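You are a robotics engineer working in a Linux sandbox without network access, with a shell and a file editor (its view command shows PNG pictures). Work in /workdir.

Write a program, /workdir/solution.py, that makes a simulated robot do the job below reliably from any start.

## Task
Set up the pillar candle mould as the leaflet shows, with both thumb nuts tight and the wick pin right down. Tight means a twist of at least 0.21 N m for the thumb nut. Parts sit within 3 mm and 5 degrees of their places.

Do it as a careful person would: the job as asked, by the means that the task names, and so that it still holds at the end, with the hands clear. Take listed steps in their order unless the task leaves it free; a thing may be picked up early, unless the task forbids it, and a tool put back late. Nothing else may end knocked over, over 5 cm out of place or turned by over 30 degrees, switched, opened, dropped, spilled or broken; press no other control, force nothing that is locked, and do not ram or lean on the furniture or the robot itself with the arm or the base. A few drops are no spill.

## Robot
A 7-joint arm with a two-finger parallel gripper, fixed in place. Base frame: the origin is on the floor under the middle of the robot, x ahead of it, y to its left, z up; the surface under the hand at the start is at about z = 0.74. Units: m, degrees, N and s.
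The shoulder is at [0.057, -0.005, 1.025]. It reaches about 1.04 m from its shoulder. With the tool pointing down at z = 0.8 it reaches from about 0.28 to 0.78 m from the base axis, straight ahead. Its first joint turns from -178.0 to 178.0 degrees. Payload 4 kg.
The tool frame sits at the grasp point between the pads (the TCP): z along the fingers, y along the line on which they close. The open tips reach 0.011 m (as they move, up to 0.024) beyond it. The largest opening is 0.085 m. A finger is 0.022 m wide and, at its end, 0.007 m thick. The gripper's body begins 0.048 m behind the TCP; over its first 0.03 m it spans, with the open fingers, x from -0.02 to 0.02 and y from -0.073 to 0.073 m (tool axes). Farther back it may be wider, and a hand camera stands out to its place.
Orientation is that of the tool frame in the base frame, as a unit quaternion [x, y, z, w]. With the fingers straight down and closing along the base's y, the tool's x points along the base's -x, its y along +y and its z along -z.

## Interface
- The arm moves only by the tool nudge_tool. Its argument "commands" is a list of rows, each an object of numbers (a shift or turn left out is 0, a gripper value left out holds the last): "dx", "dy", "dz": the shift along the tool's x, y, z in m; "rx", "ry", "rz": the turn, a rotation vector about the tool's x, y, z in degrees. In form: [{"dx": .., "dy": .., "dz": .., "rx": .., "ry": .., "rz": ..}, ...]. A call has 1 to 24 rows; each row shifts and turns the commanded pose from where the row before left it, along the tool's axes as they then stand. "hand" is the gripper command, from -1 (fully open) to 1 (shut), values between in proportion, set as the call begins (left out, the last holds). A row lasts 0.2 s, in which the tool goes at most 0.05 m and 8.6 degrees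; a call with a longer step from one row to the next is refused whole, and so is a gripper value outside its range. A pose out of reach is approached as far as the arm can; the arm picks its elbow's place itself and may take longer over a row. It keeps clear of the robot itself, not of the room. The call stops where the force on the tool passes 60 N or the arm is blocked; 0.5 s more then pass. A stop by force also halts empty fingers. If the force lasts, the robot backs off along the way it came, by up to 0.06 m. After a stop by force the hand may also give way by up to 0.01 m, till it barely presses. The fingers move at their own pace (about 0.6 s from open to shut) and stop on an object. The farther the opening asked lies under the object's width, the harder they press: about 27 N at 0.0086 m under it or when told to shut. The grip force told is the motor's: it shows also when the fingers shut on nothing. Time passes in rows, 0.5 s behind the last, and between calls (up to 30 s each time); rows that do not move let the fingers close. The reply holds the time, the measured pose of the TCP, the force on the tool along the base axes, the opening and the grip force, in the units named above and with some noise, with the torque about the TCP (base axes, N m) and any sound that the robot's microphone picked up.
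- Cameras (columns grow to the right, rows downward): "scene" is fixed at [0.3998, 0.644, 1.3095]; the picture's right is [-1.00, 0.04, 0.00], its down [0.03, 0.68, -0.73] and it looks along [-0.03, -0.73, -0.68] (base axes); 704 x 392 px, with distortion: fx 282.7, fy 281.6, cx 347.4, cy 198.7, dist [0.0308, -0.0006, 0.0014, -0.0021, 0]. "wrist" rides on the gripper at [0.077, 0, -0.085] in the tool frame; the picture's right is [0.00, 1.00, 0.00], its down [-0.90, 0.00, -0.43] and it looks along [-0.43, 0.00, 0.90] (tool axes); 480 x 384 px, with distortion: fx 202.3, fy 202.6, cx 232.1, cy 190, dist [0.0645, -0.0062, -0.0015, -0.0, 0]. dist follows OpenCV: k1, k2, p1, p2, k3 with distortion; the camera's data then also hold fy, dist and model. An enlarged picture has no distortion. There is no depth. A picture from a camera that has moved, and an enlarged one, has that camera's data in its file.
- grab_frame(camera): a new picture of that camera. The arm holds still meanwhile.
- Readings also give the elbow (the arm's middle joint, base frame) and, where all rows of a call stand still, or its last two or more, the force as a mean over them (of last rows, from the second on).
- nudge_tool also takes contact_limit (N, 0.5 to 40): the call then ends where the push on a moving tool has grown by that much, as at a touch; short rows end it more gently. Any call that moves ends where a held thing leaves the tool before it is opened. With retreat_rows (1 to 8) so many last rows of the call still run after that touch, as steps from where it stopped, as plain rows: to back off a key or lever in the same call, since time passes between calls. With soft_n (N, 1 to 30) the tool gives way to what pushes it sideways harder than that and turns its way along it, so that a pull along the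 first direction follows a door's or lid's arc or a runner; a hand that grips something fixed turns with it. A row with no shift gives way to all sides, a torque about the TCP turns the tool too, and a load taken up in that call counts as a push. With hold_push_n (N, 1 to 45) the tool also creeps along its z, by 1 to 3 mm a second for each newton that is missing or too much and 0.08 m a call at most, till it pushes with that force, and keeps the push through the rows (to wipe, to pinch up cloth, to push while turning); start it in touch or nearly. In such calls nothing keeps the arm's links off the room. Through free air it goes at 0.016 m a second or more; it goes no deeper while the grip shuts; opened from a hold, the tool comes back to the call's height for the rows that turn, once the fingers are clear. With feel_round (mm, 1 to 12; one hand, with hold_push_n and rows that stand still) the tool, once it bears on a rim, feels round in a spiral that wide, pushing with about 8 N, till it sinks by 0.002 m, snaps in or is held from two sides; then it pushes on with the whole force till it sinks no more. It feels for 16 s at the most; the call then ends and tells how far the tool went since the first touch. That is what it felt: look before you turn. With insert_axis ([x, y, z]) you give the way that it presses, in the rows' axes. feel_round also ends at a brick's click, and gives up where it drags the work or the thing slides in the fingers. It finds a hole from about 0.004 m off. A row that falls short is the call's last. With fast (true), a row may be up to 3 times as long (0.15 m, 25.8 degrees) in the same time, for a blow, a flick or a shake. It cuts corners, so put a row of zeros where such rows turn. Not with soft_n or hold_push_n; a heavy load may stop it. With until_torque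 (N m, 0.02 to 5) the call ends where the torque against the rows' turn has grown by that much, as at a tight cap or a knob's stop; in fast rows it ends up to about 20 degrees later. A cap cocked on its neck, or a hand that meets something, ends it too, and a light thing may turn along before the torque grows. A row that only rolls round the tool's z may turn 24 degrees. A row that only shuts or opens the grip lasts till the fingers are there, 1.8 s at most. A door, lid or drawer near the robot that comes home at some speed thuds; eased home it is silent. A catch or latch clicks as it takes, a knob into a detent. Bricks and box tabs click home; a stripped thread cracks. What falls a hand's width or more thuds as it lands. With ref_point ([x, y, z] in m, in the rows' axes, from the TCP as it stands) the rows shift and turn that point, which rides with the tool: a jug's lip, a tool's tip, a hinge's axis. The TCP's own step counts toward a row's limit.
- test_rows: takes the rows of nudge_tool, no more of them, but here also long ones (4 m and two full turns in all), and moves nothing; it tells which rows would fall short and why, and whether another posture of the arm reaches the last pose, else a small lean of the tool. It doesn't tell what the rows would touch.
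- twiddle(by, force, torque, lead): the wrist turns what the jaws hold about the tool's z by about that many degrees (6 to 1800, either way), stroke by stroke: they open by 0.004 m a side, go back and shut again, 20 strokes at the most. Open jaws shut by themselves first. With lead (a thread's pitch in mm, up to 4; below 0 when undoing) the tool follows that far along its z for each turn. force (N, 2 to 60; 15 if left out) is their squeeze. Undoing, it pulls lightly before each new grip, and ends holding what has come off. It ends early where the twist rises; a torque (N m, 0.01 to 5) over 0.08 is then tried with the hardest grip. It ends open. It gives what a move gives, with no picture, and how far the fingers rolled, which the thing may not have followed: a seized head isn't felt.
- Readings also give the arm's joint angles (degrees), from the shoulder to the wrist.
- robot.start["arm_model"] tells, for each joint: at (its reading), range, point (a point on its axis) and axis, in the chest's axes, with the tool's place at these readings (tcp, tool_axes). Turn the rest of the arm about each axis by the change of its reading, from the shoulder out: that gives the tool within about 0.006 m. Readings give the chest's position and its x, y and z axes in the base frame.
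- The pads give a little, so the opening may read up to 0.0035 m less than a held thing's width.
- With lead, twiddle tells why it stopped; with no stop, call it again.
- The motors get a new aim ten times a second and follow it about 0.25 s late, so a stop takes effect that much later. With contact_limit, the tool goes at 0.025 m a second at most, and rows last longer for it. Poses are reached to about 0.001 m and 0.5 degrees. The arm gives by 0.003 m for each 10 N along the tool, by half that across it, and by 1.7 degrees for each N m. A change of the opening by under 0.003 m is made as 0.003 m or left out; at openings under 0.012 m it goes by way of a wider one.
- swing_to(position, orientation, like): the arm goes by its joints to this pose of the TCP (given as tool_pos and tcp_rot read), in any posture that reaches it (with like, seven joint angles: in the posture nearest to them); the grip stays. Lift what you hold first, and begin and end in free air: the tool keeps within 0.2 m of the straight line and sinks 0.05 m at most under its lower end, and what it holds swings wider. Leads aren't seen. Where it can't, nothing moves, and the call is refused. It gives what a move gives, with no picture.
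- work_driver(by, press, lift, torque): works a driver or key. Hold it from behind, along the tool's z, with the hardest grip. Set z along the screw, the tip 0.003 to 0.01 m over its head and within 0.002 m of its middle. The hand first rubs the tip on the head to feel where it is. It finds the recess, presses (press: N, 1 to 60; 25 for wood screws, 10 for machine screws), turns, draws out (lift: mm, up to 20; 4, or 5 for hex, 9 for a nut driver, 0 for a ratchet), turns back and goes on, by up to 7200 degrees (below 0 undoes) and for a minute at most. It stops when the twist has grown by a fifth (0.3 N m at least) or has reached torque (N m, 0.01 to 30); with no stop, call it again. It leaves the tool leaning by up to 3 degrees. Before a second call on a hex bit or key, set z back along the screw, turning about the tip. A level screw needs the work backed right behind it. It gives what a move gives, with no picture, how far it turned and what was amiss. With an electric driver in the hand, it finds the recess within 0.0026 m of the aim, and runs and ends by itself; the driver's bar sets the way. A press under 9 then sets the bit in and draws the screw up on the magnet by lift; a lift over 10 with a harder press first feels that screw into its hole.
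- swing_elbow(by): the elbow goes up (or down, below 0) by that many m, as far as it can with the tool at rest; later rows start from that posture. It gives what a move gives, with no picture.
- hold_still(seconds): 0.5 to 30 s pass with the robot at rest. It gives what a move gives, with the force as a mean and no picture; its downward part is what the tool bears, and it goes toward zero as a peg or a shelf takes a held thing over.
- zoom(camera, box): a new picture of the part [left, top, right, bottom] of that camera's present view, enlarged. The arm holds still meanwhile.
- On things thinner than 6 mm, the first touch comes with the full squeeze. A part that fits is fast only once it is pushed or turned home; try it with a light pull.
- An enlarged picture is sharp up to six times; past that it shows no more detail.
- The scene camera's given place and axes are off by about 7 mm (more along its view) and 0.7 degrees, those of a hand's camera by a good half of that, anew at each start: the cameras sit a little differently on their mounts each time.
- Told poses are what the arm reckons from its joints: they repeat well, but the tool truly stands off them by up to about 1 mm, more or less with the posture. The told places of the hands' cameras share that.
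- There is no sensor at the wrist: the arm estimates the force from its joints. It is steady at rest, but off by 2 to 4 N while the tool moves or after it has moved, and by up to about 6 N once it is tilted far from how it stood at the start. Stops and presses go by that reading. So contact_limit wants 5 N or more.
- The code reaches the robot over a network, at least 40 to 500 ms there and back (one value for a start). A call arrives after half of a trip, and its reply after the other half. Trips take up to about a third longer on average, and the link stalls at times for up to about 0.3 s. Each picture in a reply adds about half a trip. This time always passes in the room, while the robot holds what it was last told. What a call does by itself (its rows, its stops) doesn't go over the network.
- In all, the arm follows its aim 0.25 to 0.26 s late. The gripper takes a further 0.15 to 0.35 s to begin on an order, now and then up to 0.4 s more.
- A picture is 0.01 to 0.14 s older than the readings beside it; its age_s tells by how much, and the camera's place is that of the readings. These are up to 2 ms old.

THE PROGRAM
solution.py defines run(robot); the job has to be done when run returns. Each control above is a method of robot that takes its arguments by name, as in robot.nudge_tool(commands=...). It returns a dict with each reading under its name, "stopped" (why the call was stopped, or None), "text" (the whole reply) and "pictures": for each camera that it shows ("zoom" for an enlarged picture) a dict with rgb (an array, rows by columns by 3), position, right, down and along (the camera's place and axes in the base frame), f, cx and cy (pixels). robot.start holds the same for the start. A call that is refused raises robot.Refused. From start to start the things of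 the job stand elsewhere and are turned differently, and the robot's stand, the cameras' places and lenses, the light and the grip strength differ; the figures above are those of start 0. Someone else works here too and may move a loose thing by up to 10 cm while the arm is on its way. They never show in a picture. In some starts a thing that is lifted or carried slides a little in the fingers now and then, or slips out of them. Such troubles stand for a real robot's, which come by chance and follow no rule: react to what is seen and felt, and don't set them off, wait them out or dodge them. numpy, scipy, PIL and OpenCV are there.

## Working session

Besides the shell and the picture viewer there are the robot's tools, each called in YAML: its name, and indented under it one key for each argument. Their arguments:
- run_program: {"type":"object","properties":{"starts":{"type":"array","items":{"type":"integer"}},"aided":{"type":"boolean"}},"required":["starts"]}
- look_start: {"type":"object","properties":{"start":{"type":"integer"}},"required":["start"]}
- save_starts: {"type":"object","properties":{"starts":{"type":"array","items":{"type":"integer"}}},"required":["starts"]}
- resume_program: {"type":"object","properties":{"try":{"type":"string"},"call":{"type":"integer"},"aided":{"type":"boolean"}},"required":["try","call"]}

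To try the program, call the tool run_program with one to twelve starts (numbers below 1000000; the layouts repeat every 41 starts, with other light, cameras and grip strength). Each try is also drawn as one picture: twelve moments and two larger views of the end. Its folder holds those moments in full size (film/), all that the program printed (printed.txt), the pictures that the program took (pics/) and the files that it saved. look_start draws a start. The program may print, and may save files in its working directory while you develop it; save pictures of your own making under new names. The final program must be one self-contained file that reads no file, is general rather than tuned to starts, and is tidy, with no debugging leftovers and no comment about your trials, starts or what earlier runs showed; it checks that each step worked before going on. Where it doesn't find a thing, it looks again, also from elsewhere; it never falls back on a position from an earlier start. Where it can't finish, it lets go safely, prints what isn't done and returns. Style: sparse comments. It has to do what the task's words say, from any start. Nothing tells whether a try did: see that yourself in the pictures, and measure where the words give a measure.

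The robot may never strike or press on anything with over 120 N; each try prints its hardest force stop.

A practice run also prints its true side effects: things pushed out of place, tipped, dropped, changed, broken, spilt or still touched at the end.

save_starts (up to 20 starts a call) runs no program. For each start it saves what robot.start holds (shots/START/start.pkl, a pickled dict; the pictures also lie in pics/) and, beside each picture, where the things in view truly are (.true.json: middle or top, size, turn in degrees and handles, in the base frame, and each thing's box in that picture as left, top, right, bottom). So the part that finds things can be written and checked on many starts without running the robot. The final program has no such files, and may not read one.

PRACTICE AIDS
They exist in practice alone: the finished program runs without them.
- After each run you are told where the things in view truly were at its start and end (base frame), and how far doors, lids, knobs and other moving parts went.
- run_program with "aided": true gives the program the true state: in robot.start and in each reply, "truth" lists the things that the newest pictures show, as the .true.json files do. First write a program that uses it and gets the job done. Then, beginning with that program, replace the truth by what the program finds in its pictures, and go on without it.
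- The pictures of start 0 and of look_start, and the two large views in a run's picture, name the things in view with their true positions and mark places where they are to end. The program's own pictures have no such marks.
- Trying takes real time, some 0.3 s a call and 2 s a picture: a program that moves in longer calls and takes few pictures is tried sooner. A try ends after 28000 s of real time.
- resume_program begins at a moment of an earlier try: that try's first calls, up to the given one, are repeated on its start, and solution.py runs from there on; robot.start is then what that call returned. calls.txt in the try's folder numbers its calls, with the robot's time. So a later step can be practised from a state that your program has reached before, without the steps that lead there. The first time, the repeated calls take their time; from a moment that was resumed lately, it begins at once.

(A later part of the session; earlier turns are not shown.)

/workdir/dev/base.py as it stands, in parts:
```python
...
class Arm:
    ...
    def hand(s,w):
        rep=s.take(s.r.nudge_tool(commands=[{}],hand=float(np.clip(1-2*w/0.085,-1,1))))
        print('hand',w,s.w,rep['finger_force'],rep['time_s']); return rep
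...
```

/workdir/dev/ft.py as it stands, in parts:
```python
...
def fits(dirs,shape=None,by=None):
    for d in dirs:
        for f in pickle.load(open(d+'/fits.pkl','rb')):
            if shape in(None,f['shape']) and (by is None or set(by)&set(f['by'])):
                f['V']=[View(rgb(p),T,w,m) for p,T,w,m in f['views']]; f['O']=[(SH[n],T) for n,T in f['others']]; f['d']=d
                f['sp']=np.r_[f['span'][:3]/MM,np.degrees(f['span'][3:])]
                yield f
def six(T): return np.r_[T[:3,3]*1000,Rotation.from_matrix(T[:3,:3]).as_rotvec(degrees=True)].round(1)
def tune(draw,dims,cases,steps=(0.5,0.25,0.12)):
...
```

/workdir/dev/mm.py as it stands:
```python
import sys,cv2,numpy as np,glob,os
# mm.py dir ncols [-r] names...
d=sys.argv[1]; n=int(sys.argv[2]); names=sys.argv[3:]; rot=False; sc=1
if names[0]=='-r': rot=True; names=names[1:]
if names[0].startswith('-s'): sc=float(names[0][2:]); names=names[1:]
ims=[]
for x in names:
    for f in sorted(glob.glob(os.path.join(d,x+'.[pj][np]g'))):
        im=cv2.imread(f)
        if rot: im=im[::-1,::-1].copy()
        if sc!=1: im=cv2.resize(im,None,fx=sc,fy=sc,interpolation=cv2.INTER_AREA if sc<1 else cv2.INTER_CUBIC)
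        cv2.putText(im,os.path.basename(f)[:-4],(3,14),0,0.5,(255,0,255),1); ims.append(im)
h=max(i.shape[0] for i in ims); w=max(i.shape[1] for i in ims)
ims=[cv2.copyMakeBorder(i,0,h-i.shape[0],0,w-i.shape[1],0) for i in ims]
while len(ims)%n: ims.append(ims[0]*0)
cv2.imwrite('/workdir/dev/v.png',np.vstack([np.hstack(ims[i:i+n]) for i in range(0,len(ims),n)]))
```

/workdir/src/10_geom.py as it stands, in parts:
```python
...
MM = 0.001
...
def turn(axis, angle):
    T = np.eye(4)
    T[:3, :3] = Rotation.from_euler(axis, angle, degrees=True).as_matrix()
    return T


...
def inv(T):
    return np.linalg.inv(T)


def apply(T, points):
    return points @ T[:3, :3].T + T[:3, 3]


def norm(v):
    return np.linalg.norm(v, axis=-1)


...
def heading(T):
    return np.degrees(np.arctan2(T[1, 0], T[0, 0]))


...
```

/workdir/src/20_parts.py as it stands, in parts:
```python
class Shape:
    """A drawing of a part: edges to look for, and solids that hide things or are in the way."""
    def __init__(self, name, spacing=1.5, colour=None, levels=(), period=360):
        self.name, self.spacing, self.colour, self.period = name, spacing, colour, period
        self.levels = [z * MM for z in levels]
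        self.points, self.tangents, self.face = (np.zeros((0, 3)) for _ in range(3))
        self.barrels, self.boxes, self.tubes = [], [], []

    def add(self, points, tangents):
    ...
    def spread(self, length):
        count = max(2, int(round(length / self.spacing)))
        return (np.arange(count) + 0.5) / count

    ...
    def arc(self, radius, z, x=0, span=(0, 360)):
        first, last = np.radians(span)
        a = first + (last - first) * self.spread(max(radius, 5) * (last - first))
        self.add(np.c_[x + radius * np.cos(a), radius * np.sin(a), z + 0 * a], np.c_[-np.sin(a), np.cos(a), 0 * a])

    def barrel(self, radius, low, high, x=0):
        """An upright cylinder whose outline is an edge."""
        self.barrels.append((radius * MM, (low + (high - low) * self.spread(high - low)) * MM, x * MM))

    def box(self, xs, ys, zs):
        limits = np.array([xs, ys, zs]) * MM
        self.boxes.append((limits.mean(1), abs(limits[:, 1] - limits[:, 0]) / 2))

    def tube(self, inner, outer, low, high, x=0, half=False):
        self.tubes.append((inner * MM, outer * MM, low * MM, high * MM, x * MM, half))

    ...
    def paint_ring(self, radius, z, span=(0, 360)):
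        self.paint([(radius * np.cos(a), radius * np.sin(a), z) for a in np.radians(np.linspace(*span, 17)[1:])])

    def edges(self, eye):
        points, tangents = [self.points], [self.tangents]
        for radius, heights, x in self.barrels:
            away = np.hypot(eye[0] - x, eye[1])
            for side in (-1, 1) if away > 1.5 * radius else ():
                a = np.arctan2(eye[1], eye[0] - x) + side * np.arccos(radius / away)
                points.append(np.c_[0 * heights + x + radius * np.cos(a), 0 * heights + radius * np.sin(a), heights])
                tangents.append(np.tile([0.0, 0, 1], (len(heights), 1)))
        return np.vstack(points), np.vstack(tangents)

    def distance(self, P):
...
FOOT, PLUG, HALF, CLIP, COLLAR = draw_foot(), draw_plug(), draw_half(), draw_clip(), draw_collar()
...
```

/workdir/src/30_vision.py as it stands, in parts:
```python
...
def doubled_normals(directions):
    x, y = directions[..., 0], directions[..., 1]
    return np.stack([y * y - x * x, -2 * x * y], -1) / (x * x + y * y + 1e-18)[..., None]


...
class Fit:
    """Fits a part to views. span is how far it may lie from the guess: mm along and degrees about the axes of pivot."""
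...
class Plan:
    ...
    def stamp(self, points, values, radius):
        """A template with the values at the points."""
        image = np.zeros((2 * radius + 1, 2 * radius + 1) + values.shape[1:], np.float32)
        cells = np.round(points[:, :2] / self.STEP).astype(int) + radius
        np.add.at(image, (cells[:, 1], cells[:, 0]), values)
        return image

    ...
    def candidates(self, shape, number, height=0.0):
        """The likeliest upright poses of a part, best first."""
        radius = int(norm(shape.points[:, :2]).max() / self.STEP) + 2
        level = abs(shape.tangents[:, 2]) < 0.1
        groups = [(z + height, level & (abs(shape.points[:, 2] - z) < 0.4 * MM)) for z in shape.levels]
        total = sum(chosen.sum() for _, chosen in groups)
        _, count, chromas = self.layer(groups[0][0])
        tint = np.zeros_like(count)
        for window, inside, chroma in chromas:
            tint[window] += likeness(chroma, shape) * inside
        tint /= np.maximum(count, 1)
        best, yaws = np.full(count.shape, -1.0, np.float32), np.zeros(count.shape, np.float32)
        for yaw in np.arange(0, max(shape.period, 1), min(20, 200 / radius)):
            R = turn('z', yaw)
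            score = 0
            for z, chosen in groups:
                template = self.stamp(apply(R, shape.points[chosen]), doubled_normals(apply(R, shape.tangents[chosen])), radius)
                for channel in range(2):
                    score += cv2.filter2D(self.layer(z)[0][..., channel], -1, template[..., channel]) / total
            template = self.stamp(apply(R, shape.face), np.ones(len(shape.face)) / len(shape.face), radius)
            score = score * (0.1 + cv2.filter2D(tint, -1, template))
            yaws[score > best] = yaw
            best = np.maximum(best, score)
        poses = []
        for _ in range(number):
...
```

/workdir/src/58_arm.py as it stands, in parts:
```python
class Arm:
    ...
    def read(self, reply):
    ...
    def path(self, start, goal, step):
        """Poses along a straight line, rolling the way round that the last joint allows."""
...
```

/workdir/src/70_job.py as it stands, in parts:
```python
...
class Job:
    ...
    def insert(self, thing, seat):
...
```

```bash
cd /workdir && cat > dev/t3.py <<'E'
import sys; sys.path.insert(0,'/workdir/dev')
from ft import *
F=list(fits(glob.glob('/workdir/runs/014_*'),'plug'))
def draw(rt=22.5,r=23.9,zc=20,zb=0.8,rh=7.5,crease=True):
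    s = Shape('plug', colour=(1.15, -0.1, 0.45), levels=(22,), period=0)
    s.arc(rh, 22); s.arc(rt, 22); s.arc(r, zb)
    if crease: s.arc(r,zc)
    s.barrel(r, 3, 19); s.tube(0, r, 0.8, zc); s.tube(0, rt, 0, 21.8); s.paint_ring(15, 22)
    return s
for f in F:
    o=f"{f['d'][-6:]} o{f['o']} {f['by'][0][:9]:9s} {f['by'][1][:9]:9s}"
    for s in (PLUG,draw(),draw(zc=19),draw(zc=20.5)):
        x=Fit(s,f['guess'],f['V'],f['sp'],f['O'],f['pivot']); o+=f" | {x.quality:.2f} {six(inv(f['pivot'])@x.pose@inv(f['guess'])@f['pivot'])[:3]}"
    print(o)
E
python3 dev/t3.py; python3 dev/mm.py runs/014_start1 3 o002 o003 o006 o007 o008 o005
```

```text
start1 o1 measure   reach_for | 0.87 [-0.3 -0.3  0. ] | 0.78 [-0.3 -0.3  0. ] | 0.72 [-0.3 -0.3  0. ] | 0.73 [-0.3 -0.3  0. ]
start1 o2 measure   reach_for | 0.85 [0.4 0.2 0. ] | 0.74 [0.4 0.2 0. ] | 0.61 [0.4 0.2 0. ] | 0.64 [0.4 0.2 0. ]
start1 o3 measure_h insert    | 0.43 [-0.6  1.3  2.4] | 0.35 [-0.7  1.3  2.4] | 0.35 [-0.6  1.3  2.4] | 0.38 [-0.7  1.3  2.4]
start1 o4 measure_h insert    | 0.46 [-0.6  0.8  2.5] | 0.37 [-0.7  0.8  2.7] | 0.34 [5.7 0.8 2.6] | 0.40 [-1.1  0.9  3.1]
start1 o6 measure_h insert    | 0.53 [-0.7  0.1  0.9] | 0.42 [-0.7  0.2  1. ] | 0.40 [-0.5  0.2  0.7] | 0.45 [-0.7  0.1  0.9]
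start1 o7 measure_h insert    | 0.61 [-1.  -0.   1.2] | 0.52 [-1.4 -0.   1.7] | 0.47 [ 7.7 -0.1 -0.2] | 0.54 [-1.3 -0.   1.6]
start1 o8 measure   check_sea | 0.78 [ 1.3 -0.3  0.6] | 0.71 [ 1.4 -0.3  0.8] | 0.57 [ 1.6 -0.3  2.2] | 0.69 [ 1.4 -0.3  0.5]
start8 o7 measure   reach_for | 0.89 [-0.3 -0.3  0. ] | 0.84 [-0.3 -0.3  0. ] | 0.78 [-0.3 -0.3  0. ] | 0.78 [-0.2 -0.3  0. ]
start8 o8 measure   reach_for | 0.79 [-0.3  0.3  0. ] | 0.71 [-0.3  0.3  0. ] | 0.58 [-0.3  0.3  0. ] | 0.59 [-0.3  0.3  0. ]
start8 o9 measure_h insert    | 0.56 [-0.5 -0.4  2.2] | 0.45 [-0.7 -0.4  2.4] | 0.43 [-0.3 -0.5  1.9] | 0.47 [-0.4 -0.5  2.1]
start8 o10 measure_h insert    | 0.70 [-0.9 -0.3  2.8] | 0.58 [-1.1 -0.3  3. ] | 0.51 [-0.9 -0.3  2.6] | 0.59 [-1.1 -0.3  3. ]
start8 o12 measure_h insert    | 0.59 [0.2 0.5 1.1] | 0.48 [0.  0.6 1.3] | 0.43 [0.2 0.6 1. ] | 0.49 [0.  0.6 1.3]
start8 o13 measure_h insert    | 0.67 [0.7 0.5 0.8] | 0.57 [0.2 0.6 1.4] | 0.49 [ 8.4  0.6 -0. ] | 0.57 [0.4 0.6 1.2]
start8 o14 measure   check_sea | 0.86 [1.  0.2 0. ] | 0.77 [1.  0.2 0.1] | 0.63 [1.2 0.2 1.5] | 0.72 [ 1.   0.1 -0.1]
start2 o1 measure   reach_for | 0.97 [-0.2 -0.1  0. ] | 0.87 [-0.2 -0.1  0. ] | 0.78 [-0.2 -0.1  0. ] | 0.83 [-0.1 -0.1  0. ]
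start2 o2 measure   reach_for | 0.83 [0.2 0.1 0. ] | 0.73 [0.2 0.1 0. ] | 0.60 [0.2 0.1 0. ] | 0.61 [0.2 0.1 0. ]
start2 o3 measure_h insert    | 0.52 [-0.9  0.5  2.3] | 0.42 [-1.2  0.3  2.6] | 0.39 [-0.8  0.6  2.1] | 0.43 [-1.2  0.3  2.6]
start2 o4 measure_h insert    | 0.68 [-1.8 -0.1  3.8] | 0.57 [-2.  -0.1  4.2] | 0.49 [-1.6 -0.1  3.6] | 0.57 [-1.9 -0.1  4. ]
start2 o6 measure_h insert    | 0.57 [-0.6  0.3 -0.7] | 0.46 [-0.9  0.2 -0.4] | 0.41 [-0.7  0.2 -0.7] | 0.50 [-0.9  0.2 -0.4]
start2 o7 measure_h insert    | 0.65 [-0.3  0.  -1.1] | 0.56 [-0.9 -0.  -0.3] | 0.48 [-0.2  0.  -1.2] | 0.57 [-0.3  0.  -1. ]
start2 o8 measure   check_sea | 0.88 [ 1.  -0.   0.9] | 0.75 [ 1. -0.  1.] | 0.58 [1.3 0.  2.5] | 0.74 [1.  0.  0.7]
start4 o4 measure   reach_for | 0.87 [ 0.1 -0.3  0. ] | 0.80 [ 0.1 -0.3  0. ] | 0.76 [ 0.1 -0.3  0. ] | 0.74 [ 0.1 -0.3  0. ]
start4 o5 measure   reach_for | 0.82 [-0.5  0.4  0. ] | 0.74 [-0.5  0.4  0. ] | 0.60 [-0.5  0.4  0. ] | 0.61 [-0.5  0.4  0. ]
start4 o6 measure_h insert    | 0.55 [-0.5 -0.5  2.7] | 0.44 [-0.7 -0.3  2.9] | 0.41 [-0.5 -0.5  2.6] | 0.46 [-0.7 -0.3  2.9]
start4 o7 measure_h insert    | 0.68 [-1.6  0.   3.6] | 0.58 [-1.8  0.   3.9] | 0.50 [-1.4  0.   3.3] | 0.58 [-1.7  0.   3.8]
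start4 o9 measure_h insert    | 0.56 [ 0.1 -0.2  0.7] | 0.48 [-0.2 -0.2  1.2] | 0.43 [-0.2 -0.2  1.1] | 0.48 [ 0.  -0.1  0.9]
start4 o10 measure_h insert    | 0.66 [0.1 0.1 0.5] | 0.57 [-0.2  0.1  1.1] | 0.51 [0.1 0.1 0.5] | 0.55 [0.2 0.1 0.5]
start4 o11 measure   check_sea | 0.57 [2.8 0.1 2.6] | 0.46 [1.7 0.4 1.5] | 0.58 [2.8 0.1 2.6] | 0.48 [2.8 0.1 2.5]
start4 o12 measure   reach_for | 0.73 [-0.   0.1  0. ] | 0.63 [0.3 0.  0. ] | 0.71 [0.1 0.1 0. ] | 0.58 [0.  0.1 0. ]
start4 o13 measure   reach_for | 0.58 [0.1 0.2 0. ] | 0.49 [0.1 0.3 0. ] | 0.57 [-0.   0.2  0. ] | 0.47 [0.1 0.2 0. ]
start4 o14 measure_h insert    | 0.55 [-2.1 -0.6  2.6] | 0.43 [-1.9 -0.7  2.4] | 0.41 [-2.  -0.7  2.4] | 0.46 [-1.9 -0.7  2.3]
start4 o15 measure_h insert    | 0.65 [-3.1 -0.1  4.6] | 0.53 [-3.2 -0.1  4.7] | 0.50 [-3.1 -0.2  4.5] | 0.55 [-3.2 -0.1  4.7]
start4 o17 measure_h insert    | 0.54 [-0.8 -0.3 -0. ] | 0.46 [-0.8 -0.4  0.1] | 0.43 [-1.1 -0.3  0.5] | 0.48 [-0.9 -0.4  0.2]
start4 o18 measure_h insert    | 0.63 [-0.7  0.1  0.8] | 0.57 [-1.4  0.2  2.1] | 0.50 [ 8.4  0.1 -0.2] | 0.57 [-1.3  0.2  1.9]
start4 o19 measure   check_sea | 0.71 [2.2 1.  1.8] | 0.65 [2.1 1.1 1.6] | 0.53 [2.2 1.  2.7] | 0.64 [2.1 1.  1.3]
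start4 o20 measure   reach_for | 0.86 [ 0.3 -0.2 -0. ] | 0.76 [ 0.4 -0.2 -0. ] | 0.75 [ 0.3 -0.2 -0. ] | 0.72 [ 0.4 -0.3 -0. ]
start4 o21 measure   reach_for | 0.72 [-0.5  0.1 -0. ] | 0.62 [-0.5  0.1 -0. ] | 0.57 [-0.5  0.1 -0. ] | 0.59 [-0.5  0.1 -0. ]
start4 o22 measure_h insert    | 0.54 [-0.7 -1.   2.3] | 0.45 [-0.7 -1.   2.3] | 0.40 [-0.7 -1.   2.3] | 0.46 [-0.7 -1.   2.4]
start4 o23 measure_h insert    | 0.60 [-1.9 -0.6  3.8] | 0.51 [-2.1 -0.6  4.1] | 0.42 [ 5.  -0.6  1.7] | 0.53 [-2.  -0.6  4. ]
start4 o25 measure_h insert    | 0.55 [-0.1  0.   0.2] | 0.45 [-0.2  0.1  0.3] | 0.41 [ 0.1  0.  -0.1] | 0.48 [-0.1  0.   0.2]
start4 o26 measure_h insert    | 0.63 [ 0.2  0.1 -0.7] | 0.52 [ 0.2  0.1 -0.7] | 0.49 [ 6.8  0.1 -1. ] | 0.55 [ 0.2  0.1 -0.7]
start4 o27 measure   check_sea | 0.84 [-0.3  0.1 -0.4] | 0.76 [-0.3  0.1 -0.4] | 0.63 [-0.1  0.1  0.8] | 0.71 [-0.3  0.1 -0.6]
```

View /workdir/dev/v.png

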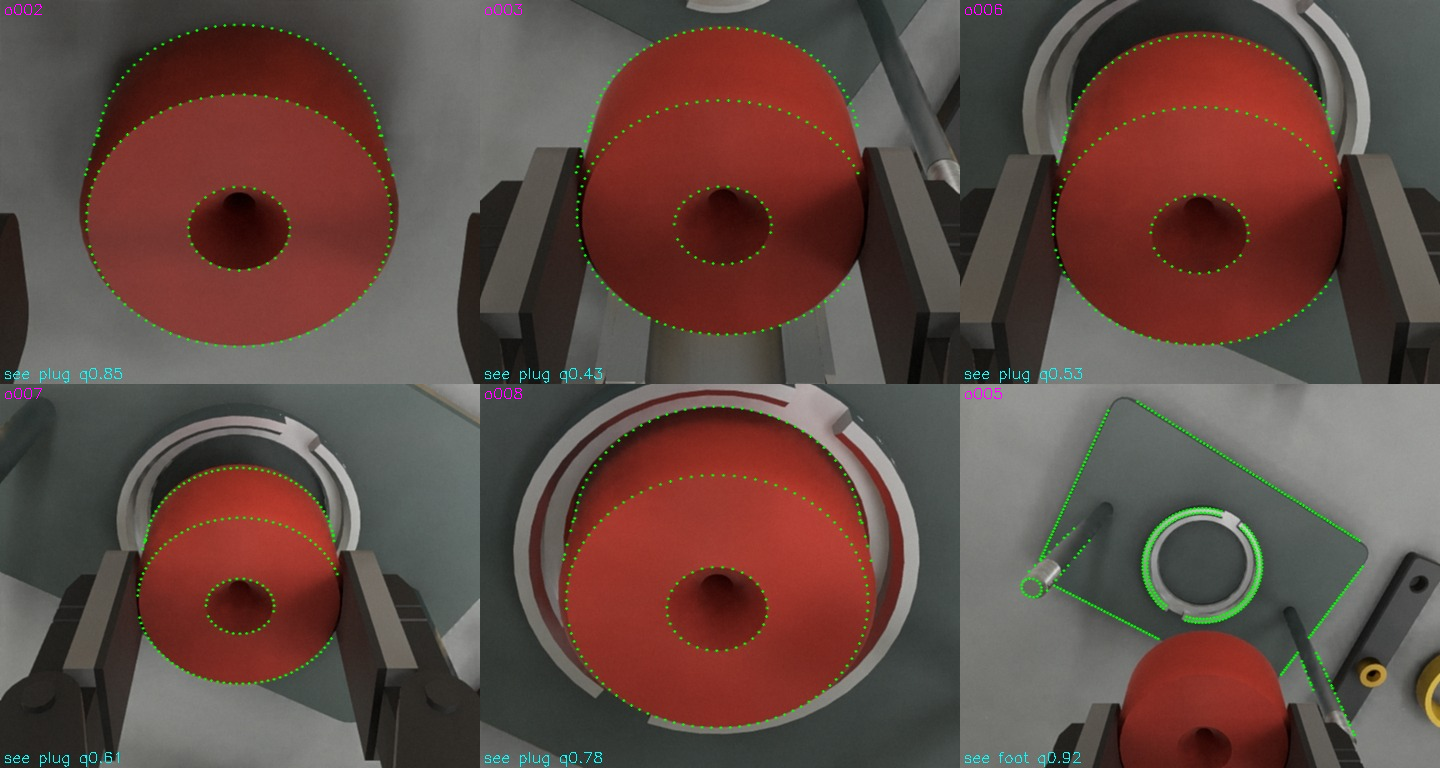

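```bash
cd /workdir && python3 - <<'E'
import re
p='src/20_parts.py'; s=open(p).read()
s=s.replace("""        self.barrels, self.boxes, self.tubes = [], [], []
""","""        self.barrels, self.rims, self.boxes, self.tubes = [], [], [], []
""")
s=s.replace('''    def box(self, xs, ys, zs):''','''    def rim(self, radius, z, slopes):
        """A blunt round edge that shows only in outline; slopes are the elevations of its two faces' normals."""
        self.rims.append((radius * MM, z * MM, np.radians(slopes), 2 * np.pi * self.spread(2 * np.pi * radius)))

    def box(self, xs, ys, zs):''')
s=s.replace('''        return np.vstack(points), np.vstack(tangents)
''','''        for radius, z, slopes, a in self.rims:
            outward = eye[0] * np.cos(a) + eye[1] * np.sin(a) - radius
            a = a[np.not_equal(*(outward * np.cos(s) + (eye[2] - z) * np.sin(s) > 0 for s in slopes))]
            points.append(np.c_[radius * np.cos(a), radius * np.sin(a), z + 0 * a])
            tangents.append(np.c_[-np.sin(a), np.cos(a), 0 * a])
        return np.vstack(points), np.vstack(tangents)
''')
open(p,'w').write(s)
E
cat dev/det.py | head -20
cat > dev/t3.py <<'E'
import sys; sys.path.insert(0,'/workdir/dev')
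from ft import *
F=list(fits(glob.glob('/workdir/runs/014_*'),'plug'))
def draw(rt=22.5,r=23.9,zc=20,zb=0.8,rh=7.5,rb=23.9):
    s = Shape('plug', colour=(1.15, -0.1, 0.45), levels=(22,), period=0)
    a=np.degrees(np.arctan2(r-rt,22-zc))
    s.arc(rh, 22); s.rim(rt, 22,(a,90)); s.rim(r,zc,(0,a)); s.rim(rb, zb,(-90,0))
    s.barrel(r, 3, 19); s.tube(0, r-.1, 0.8, zc); s.tube(0, rt, 0, 21.8); s.paint_ring(15, 22)
    return s
cases=[(f['pose'],f['V'],(1,1,0,0,0,0),f['O']) for f in F if f['by'][1]=='reach_for' and f['q']>0.75]
d=tune(draw,dict(rt=22.5,r=23.9,zc=20,zb=0.8,rh=7.5,rb=23.9),cases)
for f in F:
    o=f"{f['d'][-6:]} o{f['o']} {f['by'][0][:9]:9s} {f['by'][1][:9]:9s}"
    for s in (PLUG,draw(),draw(**d)):
        x=Fit(s,f['guess'],f['V'],f['sp'],f['O'],f['pivot']); o+=f" | {x.quality:.2f} {six(inv(f['pivot'])@x.pose@inv(f['guess'])@f['pivot'])[:3]}"
    print(o)
E
python3 dev/t3.py
```

```text
import sys,time; sys.path.insert(0,'/workdir/dev')
from rp import *
exec(''.join(open(f).read() for f in sorted(glob.glob('/workdir/src/[123]*.py'))))
NM={'mould foot':FOOT,'mould plug':PLUG,'mould half':HALF,'mould clip':CLIP,'pouring collar':COLLAR,'mould bridge':BRIDGE,'thumb nut':NUT,'wick pin':PIN,'pin block':BLOCK}
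def views_of(d,mount=np.zeros(6)):
    log=loadlog(d); V=[]
    for n,k,r in log:
        if isinstance(r,str): continue
        if 'tool_pos' in r:
            T=shift(*r['tool_pos']); T[:3,:3]=Rotation.from_quat(r['tcp_rot']).as_matrix(); w=r['gripper_width']
        if n=='zoom' and k['camera']=='wrist': V.append(View(rgb(r['pictures']['zoom']),T,w,mount))
    return V
def tpose(th):
    T=shift(*th['centre'][:2],TABLE)@turn('z',th['yaw'])
    return T@shift(-0.0139) if th['name']=='mould half' else T
if __name__=='__main__':
  for s in map(int,sys.argv[1:]):
    V=views_of(f'/workdir/runs/006_start{s}'); tr=truth(s); t0=time.time()
    pl=Plan(V,(0.22,-0.4),(0.95,0.6))
    c=pl.candidates(FOOT,2); foot=c[0][1]
first 0.917
0.933 {'rt': 22.0, 'r': 23.9, 'zc': 20, 'zb': 0.8, 'rh': 7.5, 'rb': 23.9}
0.958 {'rt': 22.25, 'r': 23.9, 'zc': 19.75, 'zb': 0.8, 'rh': 7.5, 'rb': 23.9}
0.97 {'rt': 22.25, 'r': 23.9, 'zc': 19.75, 'zb': 0.8, 'rh': 7.38, 'rb': 23.9}
start1 o1 measure   reach_for | 0.87 [-0.3 -0.3  0. ] | 0.96 [-0.3 -0.3  0. ] | 0.98 [-0.3 -0.3  0. ]
start1 o2 measure   reach_for | 0.85 [0.4 0.2 0. ] | 0.88 [0.4 0.2 0. ] | 0.96 [0.4 0.2 0. ]
start1 o3 measure_h insert    | 0.43 [-0.6  1.3  2.4] | 0.51 [-0.1  0.9  1.7] | 0.54 [-0.1  1.1  1.7]
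start1 o4 measure_h insert    | 0.46 [-0.6  0.8  2.5] | 0.46 [0.1 0.4 1.5] | 0.45 [0.1 0.5 1.4]
start1 o6 measure_h insert    | 0.53 [-0.7  0.1  0.9] | 0.53 [-0.1  0.2  0.2] | 0.58 [ 0.1  0.1 -0.1]
start1 o7 measure_h insert    | 0.61 [-1.  -0.   1.2] | 0.65 [-0.1 -0.   0.1] | 0.69 [ 0.1 -0.1 -0.2]
start1 o8 measure   check_sea | 0.78 [ 1.3 -0.3  0.6] | 0.79 [ 1.3 -0.3  0.8] | 0.87 [ 1.4 -0.3  1.2]
start8 o7 measure   reach_for | 0.89 [-0.3 -0.3  0. ] | 0.96 [-0.3 -0.3  0. ] | 0.99 [-0.3 -0.3  0. ]
start8 o8 measure   reach_for | 0.79 [-0.3  0.3  0. ] | 0.86 [-0.3  0.3  0. ] | 0.97 [-0.3  0.3  0. ]
start8 o9 measure_h insert    | 0.56 [-0.5 -0.4  2.2] | 0.59 [-0.2 -0.5  1.7] | 0.64 [ 0.  -0.4  1.5]
start8 o10 measure_h insert    | 0.70 [-0.9 -0.3  2.8] | 0.70 [-0.5 -0.3  2.2] | 0.74 [-0.3 -0.3  1.9]
start8 o12 measure_h insert    | 0.59 [0.2 0.5 1.1] | 0.58 [0.7 0.4 0.4] | 0.62 [1.  0.5 0.1]
start8 o13 measure_h insert    | 0.67 [0.7 0.5 0.8] | 0.67 [ 1.3  0.4 -0.1] | 0.69 [ 1.5  0.5 -0.3]
start8 o14 measure   check_sea | 0.86 [1.  0.2 0. ] | 0.88 [1.  0.2 0.1] | 0.90 [1.  0.2 0.5]
start2 o1 measure   reach_for | 0.97 [-0.2 -0.1  0. ] | 0.98 [-0.2 -0.1  0. ] | 0.97 [-0.2 -0.1  0. ]
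start2 o2 measure   reach_for | 0.83 [0.2 0.1 0. ] | 0.87 [0.2 0.1 0. ] | 0.96 [0.2 0.1 0. ]
start2 o3 measure_h insert    | 0.52 [-0.9  0.5  2.3] | 0.56 [-0.6  0.2  1.9] | 0.60 [-0.5  0.3  1.7]
start2 o4 measure_h insert    | 0.68 [-1.8 -0.1  3.8] | 0.69 [-1.4 -0.1  3.3] | 0.70 [-1.  -0.1  2.8]
start2 o6 measure_h insert    | 0.57 [-0.6  0.3 -0.7] | 0.57 [-0.2  0.1 -1.3] | 0.61 [ 0.   0.2 -1.7]
start2 o7 measure_h insert    | 0.65 [-0.3  0.  -1.1] | 0.68 [ 0.  -0.  -1.6] | 0.72 [ 0.4 -0.  -2.1]
start2 o8 measure   check_sea | 0.88 [ 1.  -0.   0.9] | 0.79 [ 1.  -0.   1.1] | 0.87 [ 1.1 -0.   1.5]
start4 o4 measure   reach_for | 0.87 [ 0.1 -0.3  0. ] | 0.96 [ 0.2 -0.3  0. ] | 0.99 [ 0.1 -0.3  0. ]
start4 o5 measure   reach_for | 0.82 [-0.5  0.4  0. ] | 0.89 [-0.4  0.4  0. ] | 0.97 [-0.5  0.4  0. ]
start4 o6 measure_h insert    | 0.55 [-0.5 -0.5  2.7] | 0.54 [-0.2 -0.6  2.2] | 0.56 [-0.1 -0.4  2. ]
start4 o7 measure_h insert    | 0.68 [-1.6  0.   3.6] | 0.69 [-0.5 -0.1  2.2] | 0.70 [-0.3 -0.1  1.8]
start4 o9 measure_h insert    | 0.56 [ 0.1 -0.2  0.7] | 0.55 [ 0.6 -0.3 -0. ] | 0.58 [ 0.9 -0.3 -0.4]
start4 o10 measure_h insert    | 0.66 [0.1 0.1 0.5] | 0.65 [ 0.9  0.  -0.7] | 0.69 [ 1.3  0.1 -1.2]
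start4 o11 measure   check_sea | 0.57 [2.8 0.1 2.6] | 0.55 [2.6 0.1 2.9] | 0.55 [2.8 0.1 3.4]
start4 o12 measure   reach_for | 0.73 [-0.   0.1  0. ] | 0.82 [0.3 0.1 0. ] | 0.90 [0.3 0.1 0. ]
start4 o13 measure   reach_for | 0.58 [0.1 0.2 0. ] | 0.64 [0.2 0.3 0. ] | 0.72 [0.2 0.3 0. ]
start4 o14 measure_h insert    | 0.55 [-2.1 -0.6  2.6] | 0.57 [-1.9 -0.7  2.4] | 0.59 [-1.8 -0.6  2.2]
start4 o15 measure_h insert    | 0.65 [-3.1 -0.1  4.6] | 0.68 [-2.9 -0.2  4.3] | 0.71 [-2.5 -0.2  3.8]
start4 o17 measure_h insert    | 0.54 [-0.8 -0.3 -0. ] | 0.57 [-0.2 -0.4 -0.8] | 0.58 [-0.  -0.3 -1. ]
start4 o18 measure_h insert    | 0.63 [-0.7  0.1  0.8] | 0.65 [ 0.3  0.  -0.7] | 0.68 [ 0.6  0.  -1. ]
start4 o19 measure   check_sea | 0.71 [2.2 1.  1.8] | 0.71 [1.8 0.9 1.7] | 0.80 [2.  1.  2.1]
start4 o20 measure   reach_for | 0.86 [ 0.3 -0.2 -0. ] | 0.89 [ 0.4 -0.3 -0. ] | 0.93 [ 0.4 -0.2 -0. ]
start4 o21 measure   reach_for | 0.72 [-0.5  0.1 -0. ] | 0.83 [-0.5  0.1 -0. ] | 0.90 [-0.5  0.1 -0. ]
start4 o22 measure_h insert    | 0.54 [-0.7 -1.   2.3] | 0.55 [-0.6 -0.9  2.2] | 0.57 [-0.4 -0.8  1.9]
start4 o23 measure_h insert    | 0.60 [-1.9 -0.6  3.8] | 0.60 [-1.3 -0.5  3. ] | 0.64 [-1.  -0.6  2.6]
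start4 o25 measure_h insert    | 0.55 [-0.1  0.   0.2] | 0.56 [ 0.3  0.1 -0.4] | 0.61 [ 0.6  0.2 -0.9]
start4 o26 measure_h insert    | 0.63 [ 0.2  0.1 -0.7] | 0.69 [ 0.4  0.1 -1.1] | 0.72 [ 0.7  0.2 -1.5]
start4 o27 measure   check_sea | 0.84 [-0.3  0.1 -0.4] | 0.89 [-0.2  0.1 -0.4] | 0.90 [-0.2  0.1 -0. ]
```

```bash
cd /workdir && python3 - <<'E'
p='src/20_parts.py'; s=open(p).read()
s=s.replace("""levels=(22,), period=0)
    s.arc(7.5, 22)
    s.arc(22.5, 22)
    s.arc(23.9, 0.8)
    s.barrel(23.9, 3, 19)
    s.tube(0, 23.9, 0.8, 20.5)
    s.tube(0, 22.5, 0, 21.8)
""","""levels=(19.75, 22), period=0)
    s.arc(7.4, 22)
    s.rim(22.25, 22, (36, 90))
    s.rim(23.9, 19.75, (0, 36))
    s.rim(23.9, 0.8, (-90, 0))
    s.barrel(23.9, 3, 19)
    s.tube(0, 23.8, 0.8, 19.75)
    s.tube(0, 22.25, 0, 21.8)
""")
open(p,'w').write(s)
p='src/30_vision.py'; s=open(p).read()
s=s.replace("""        radius = int(norm(shape.points[:, :2]).max() / self.STEP) + 2
        level = abs(shape.tangents[:, 2]) < 0.1
        groups = [(z + height, level & (abs(shape.points[:, 2] - z) < 0.4 * MM)) for z in shape.levels]
""","""        points, tangents = shape.edges(np.array([0, 0, 1.0]))
        radius = int(norm(points[:, :2]).max() / self.STEP) + 2
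        groups = [(z + height, (abs(tangents[:, 2]) < 0.1) & (abs(points[:, 2] - z) < 0.4 * MM)) for z in shape.levels]
""")
s=s.replace("self.stamp(apply(R, shape.points[chosen]), doubled_normals(apply(R, shape.tangents[chosen])), radius)","self.stamp(apply(R, points[chosen]), doubled_normals(apply(R, tangents[chosen])), radius)")
open(p,'w').write(s)
E
cat > dev/t3.py <<'E'
import sys; sys.path.insert(0,'/workdir/dev')
from ft import *
F=[f for f in fits(glob.glob('/workdir/runs/014_*'),'plug',['measure_hold']) if f['sp'][0]<3]
for sx,sy in ((1,1),(1,.95),(1.02,.95),(1.01,.97),(1,.97),(1.03,0.97),(1.04,.95)):
  R=[]
  for f in F:
    T=f['V'][0].tool; G=f['guess']; a=heading(inv(G)@T)
    S=turn('z',a)@np.diag([sx,sy,1,1])@turn('z',-a)
    x=Fit(PLUG,G@S,f['V'],(3,1,3,1.5,2.5,0),f['O'],f['pivot']); R.append(np.r_[x.quality,six(inv(T)@x.pose@inv(S)@turn('z',a)@turn('x',180))[:3]])
  R=np.array(R); print(sx,sy,R.mean(0).round(2),R.std(0).round(2),[round(f['V'][0].hand.boxes[0][0][1]*2000+8,1) for f in F][:3])
E
python3 dev/t3.py
```

```text
1 1 [ 0.59 -1.06 -0.08 36.26] [0.03 0.84 0.6  0.57] [np.float64(-45.0), np.float64(-45.0), np.float64(-45.0)]
1 0.95 [8.700e-01 3.000e-02 0.000e+00 3.494e+01] [0.05 0.79 0.58 0.47] [np.float64(-45.0), np.float64(-45.0), np.float64(-45.0)]
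1.02 0.95 [ 0.68 -0.65  0.05 35.99] [0.04 0.83 0.58 0.5 ] [np.float64(-45.0), np.float64(-45.0), np.float64(-45.0)]
1.01 0.97 [ 9.500e-01 -9.000e-01  1.000e-02  3.617e+01] [0.02 0.78 0.62 0.46] [np.float64(-45.0), np.float64(-45.0), np.float64(-45.0)]
1 0.97 [ 0.9  -0.54 -0.   35.64] [0.04 0.78 0.62 0.44] [np.float64(-45.0), np.float64(-45.0), np.float64(-45.0)]
1.03 0.97 [ 8.700e-01 -1.540e+00  2.000e-02  3.714e+01] [0.05 0.82 0.58 0.51] [np.float64(-45.0), np.float64(-45.0), np.float64(-45.0)]
1.04 0.95 [ 0.56 -1.03  0.08 36.72] [0.05 0.96 0.55 0.78] [np.float64(-45.0), np.float64(-45.0), np.float64(-45.0)]
```

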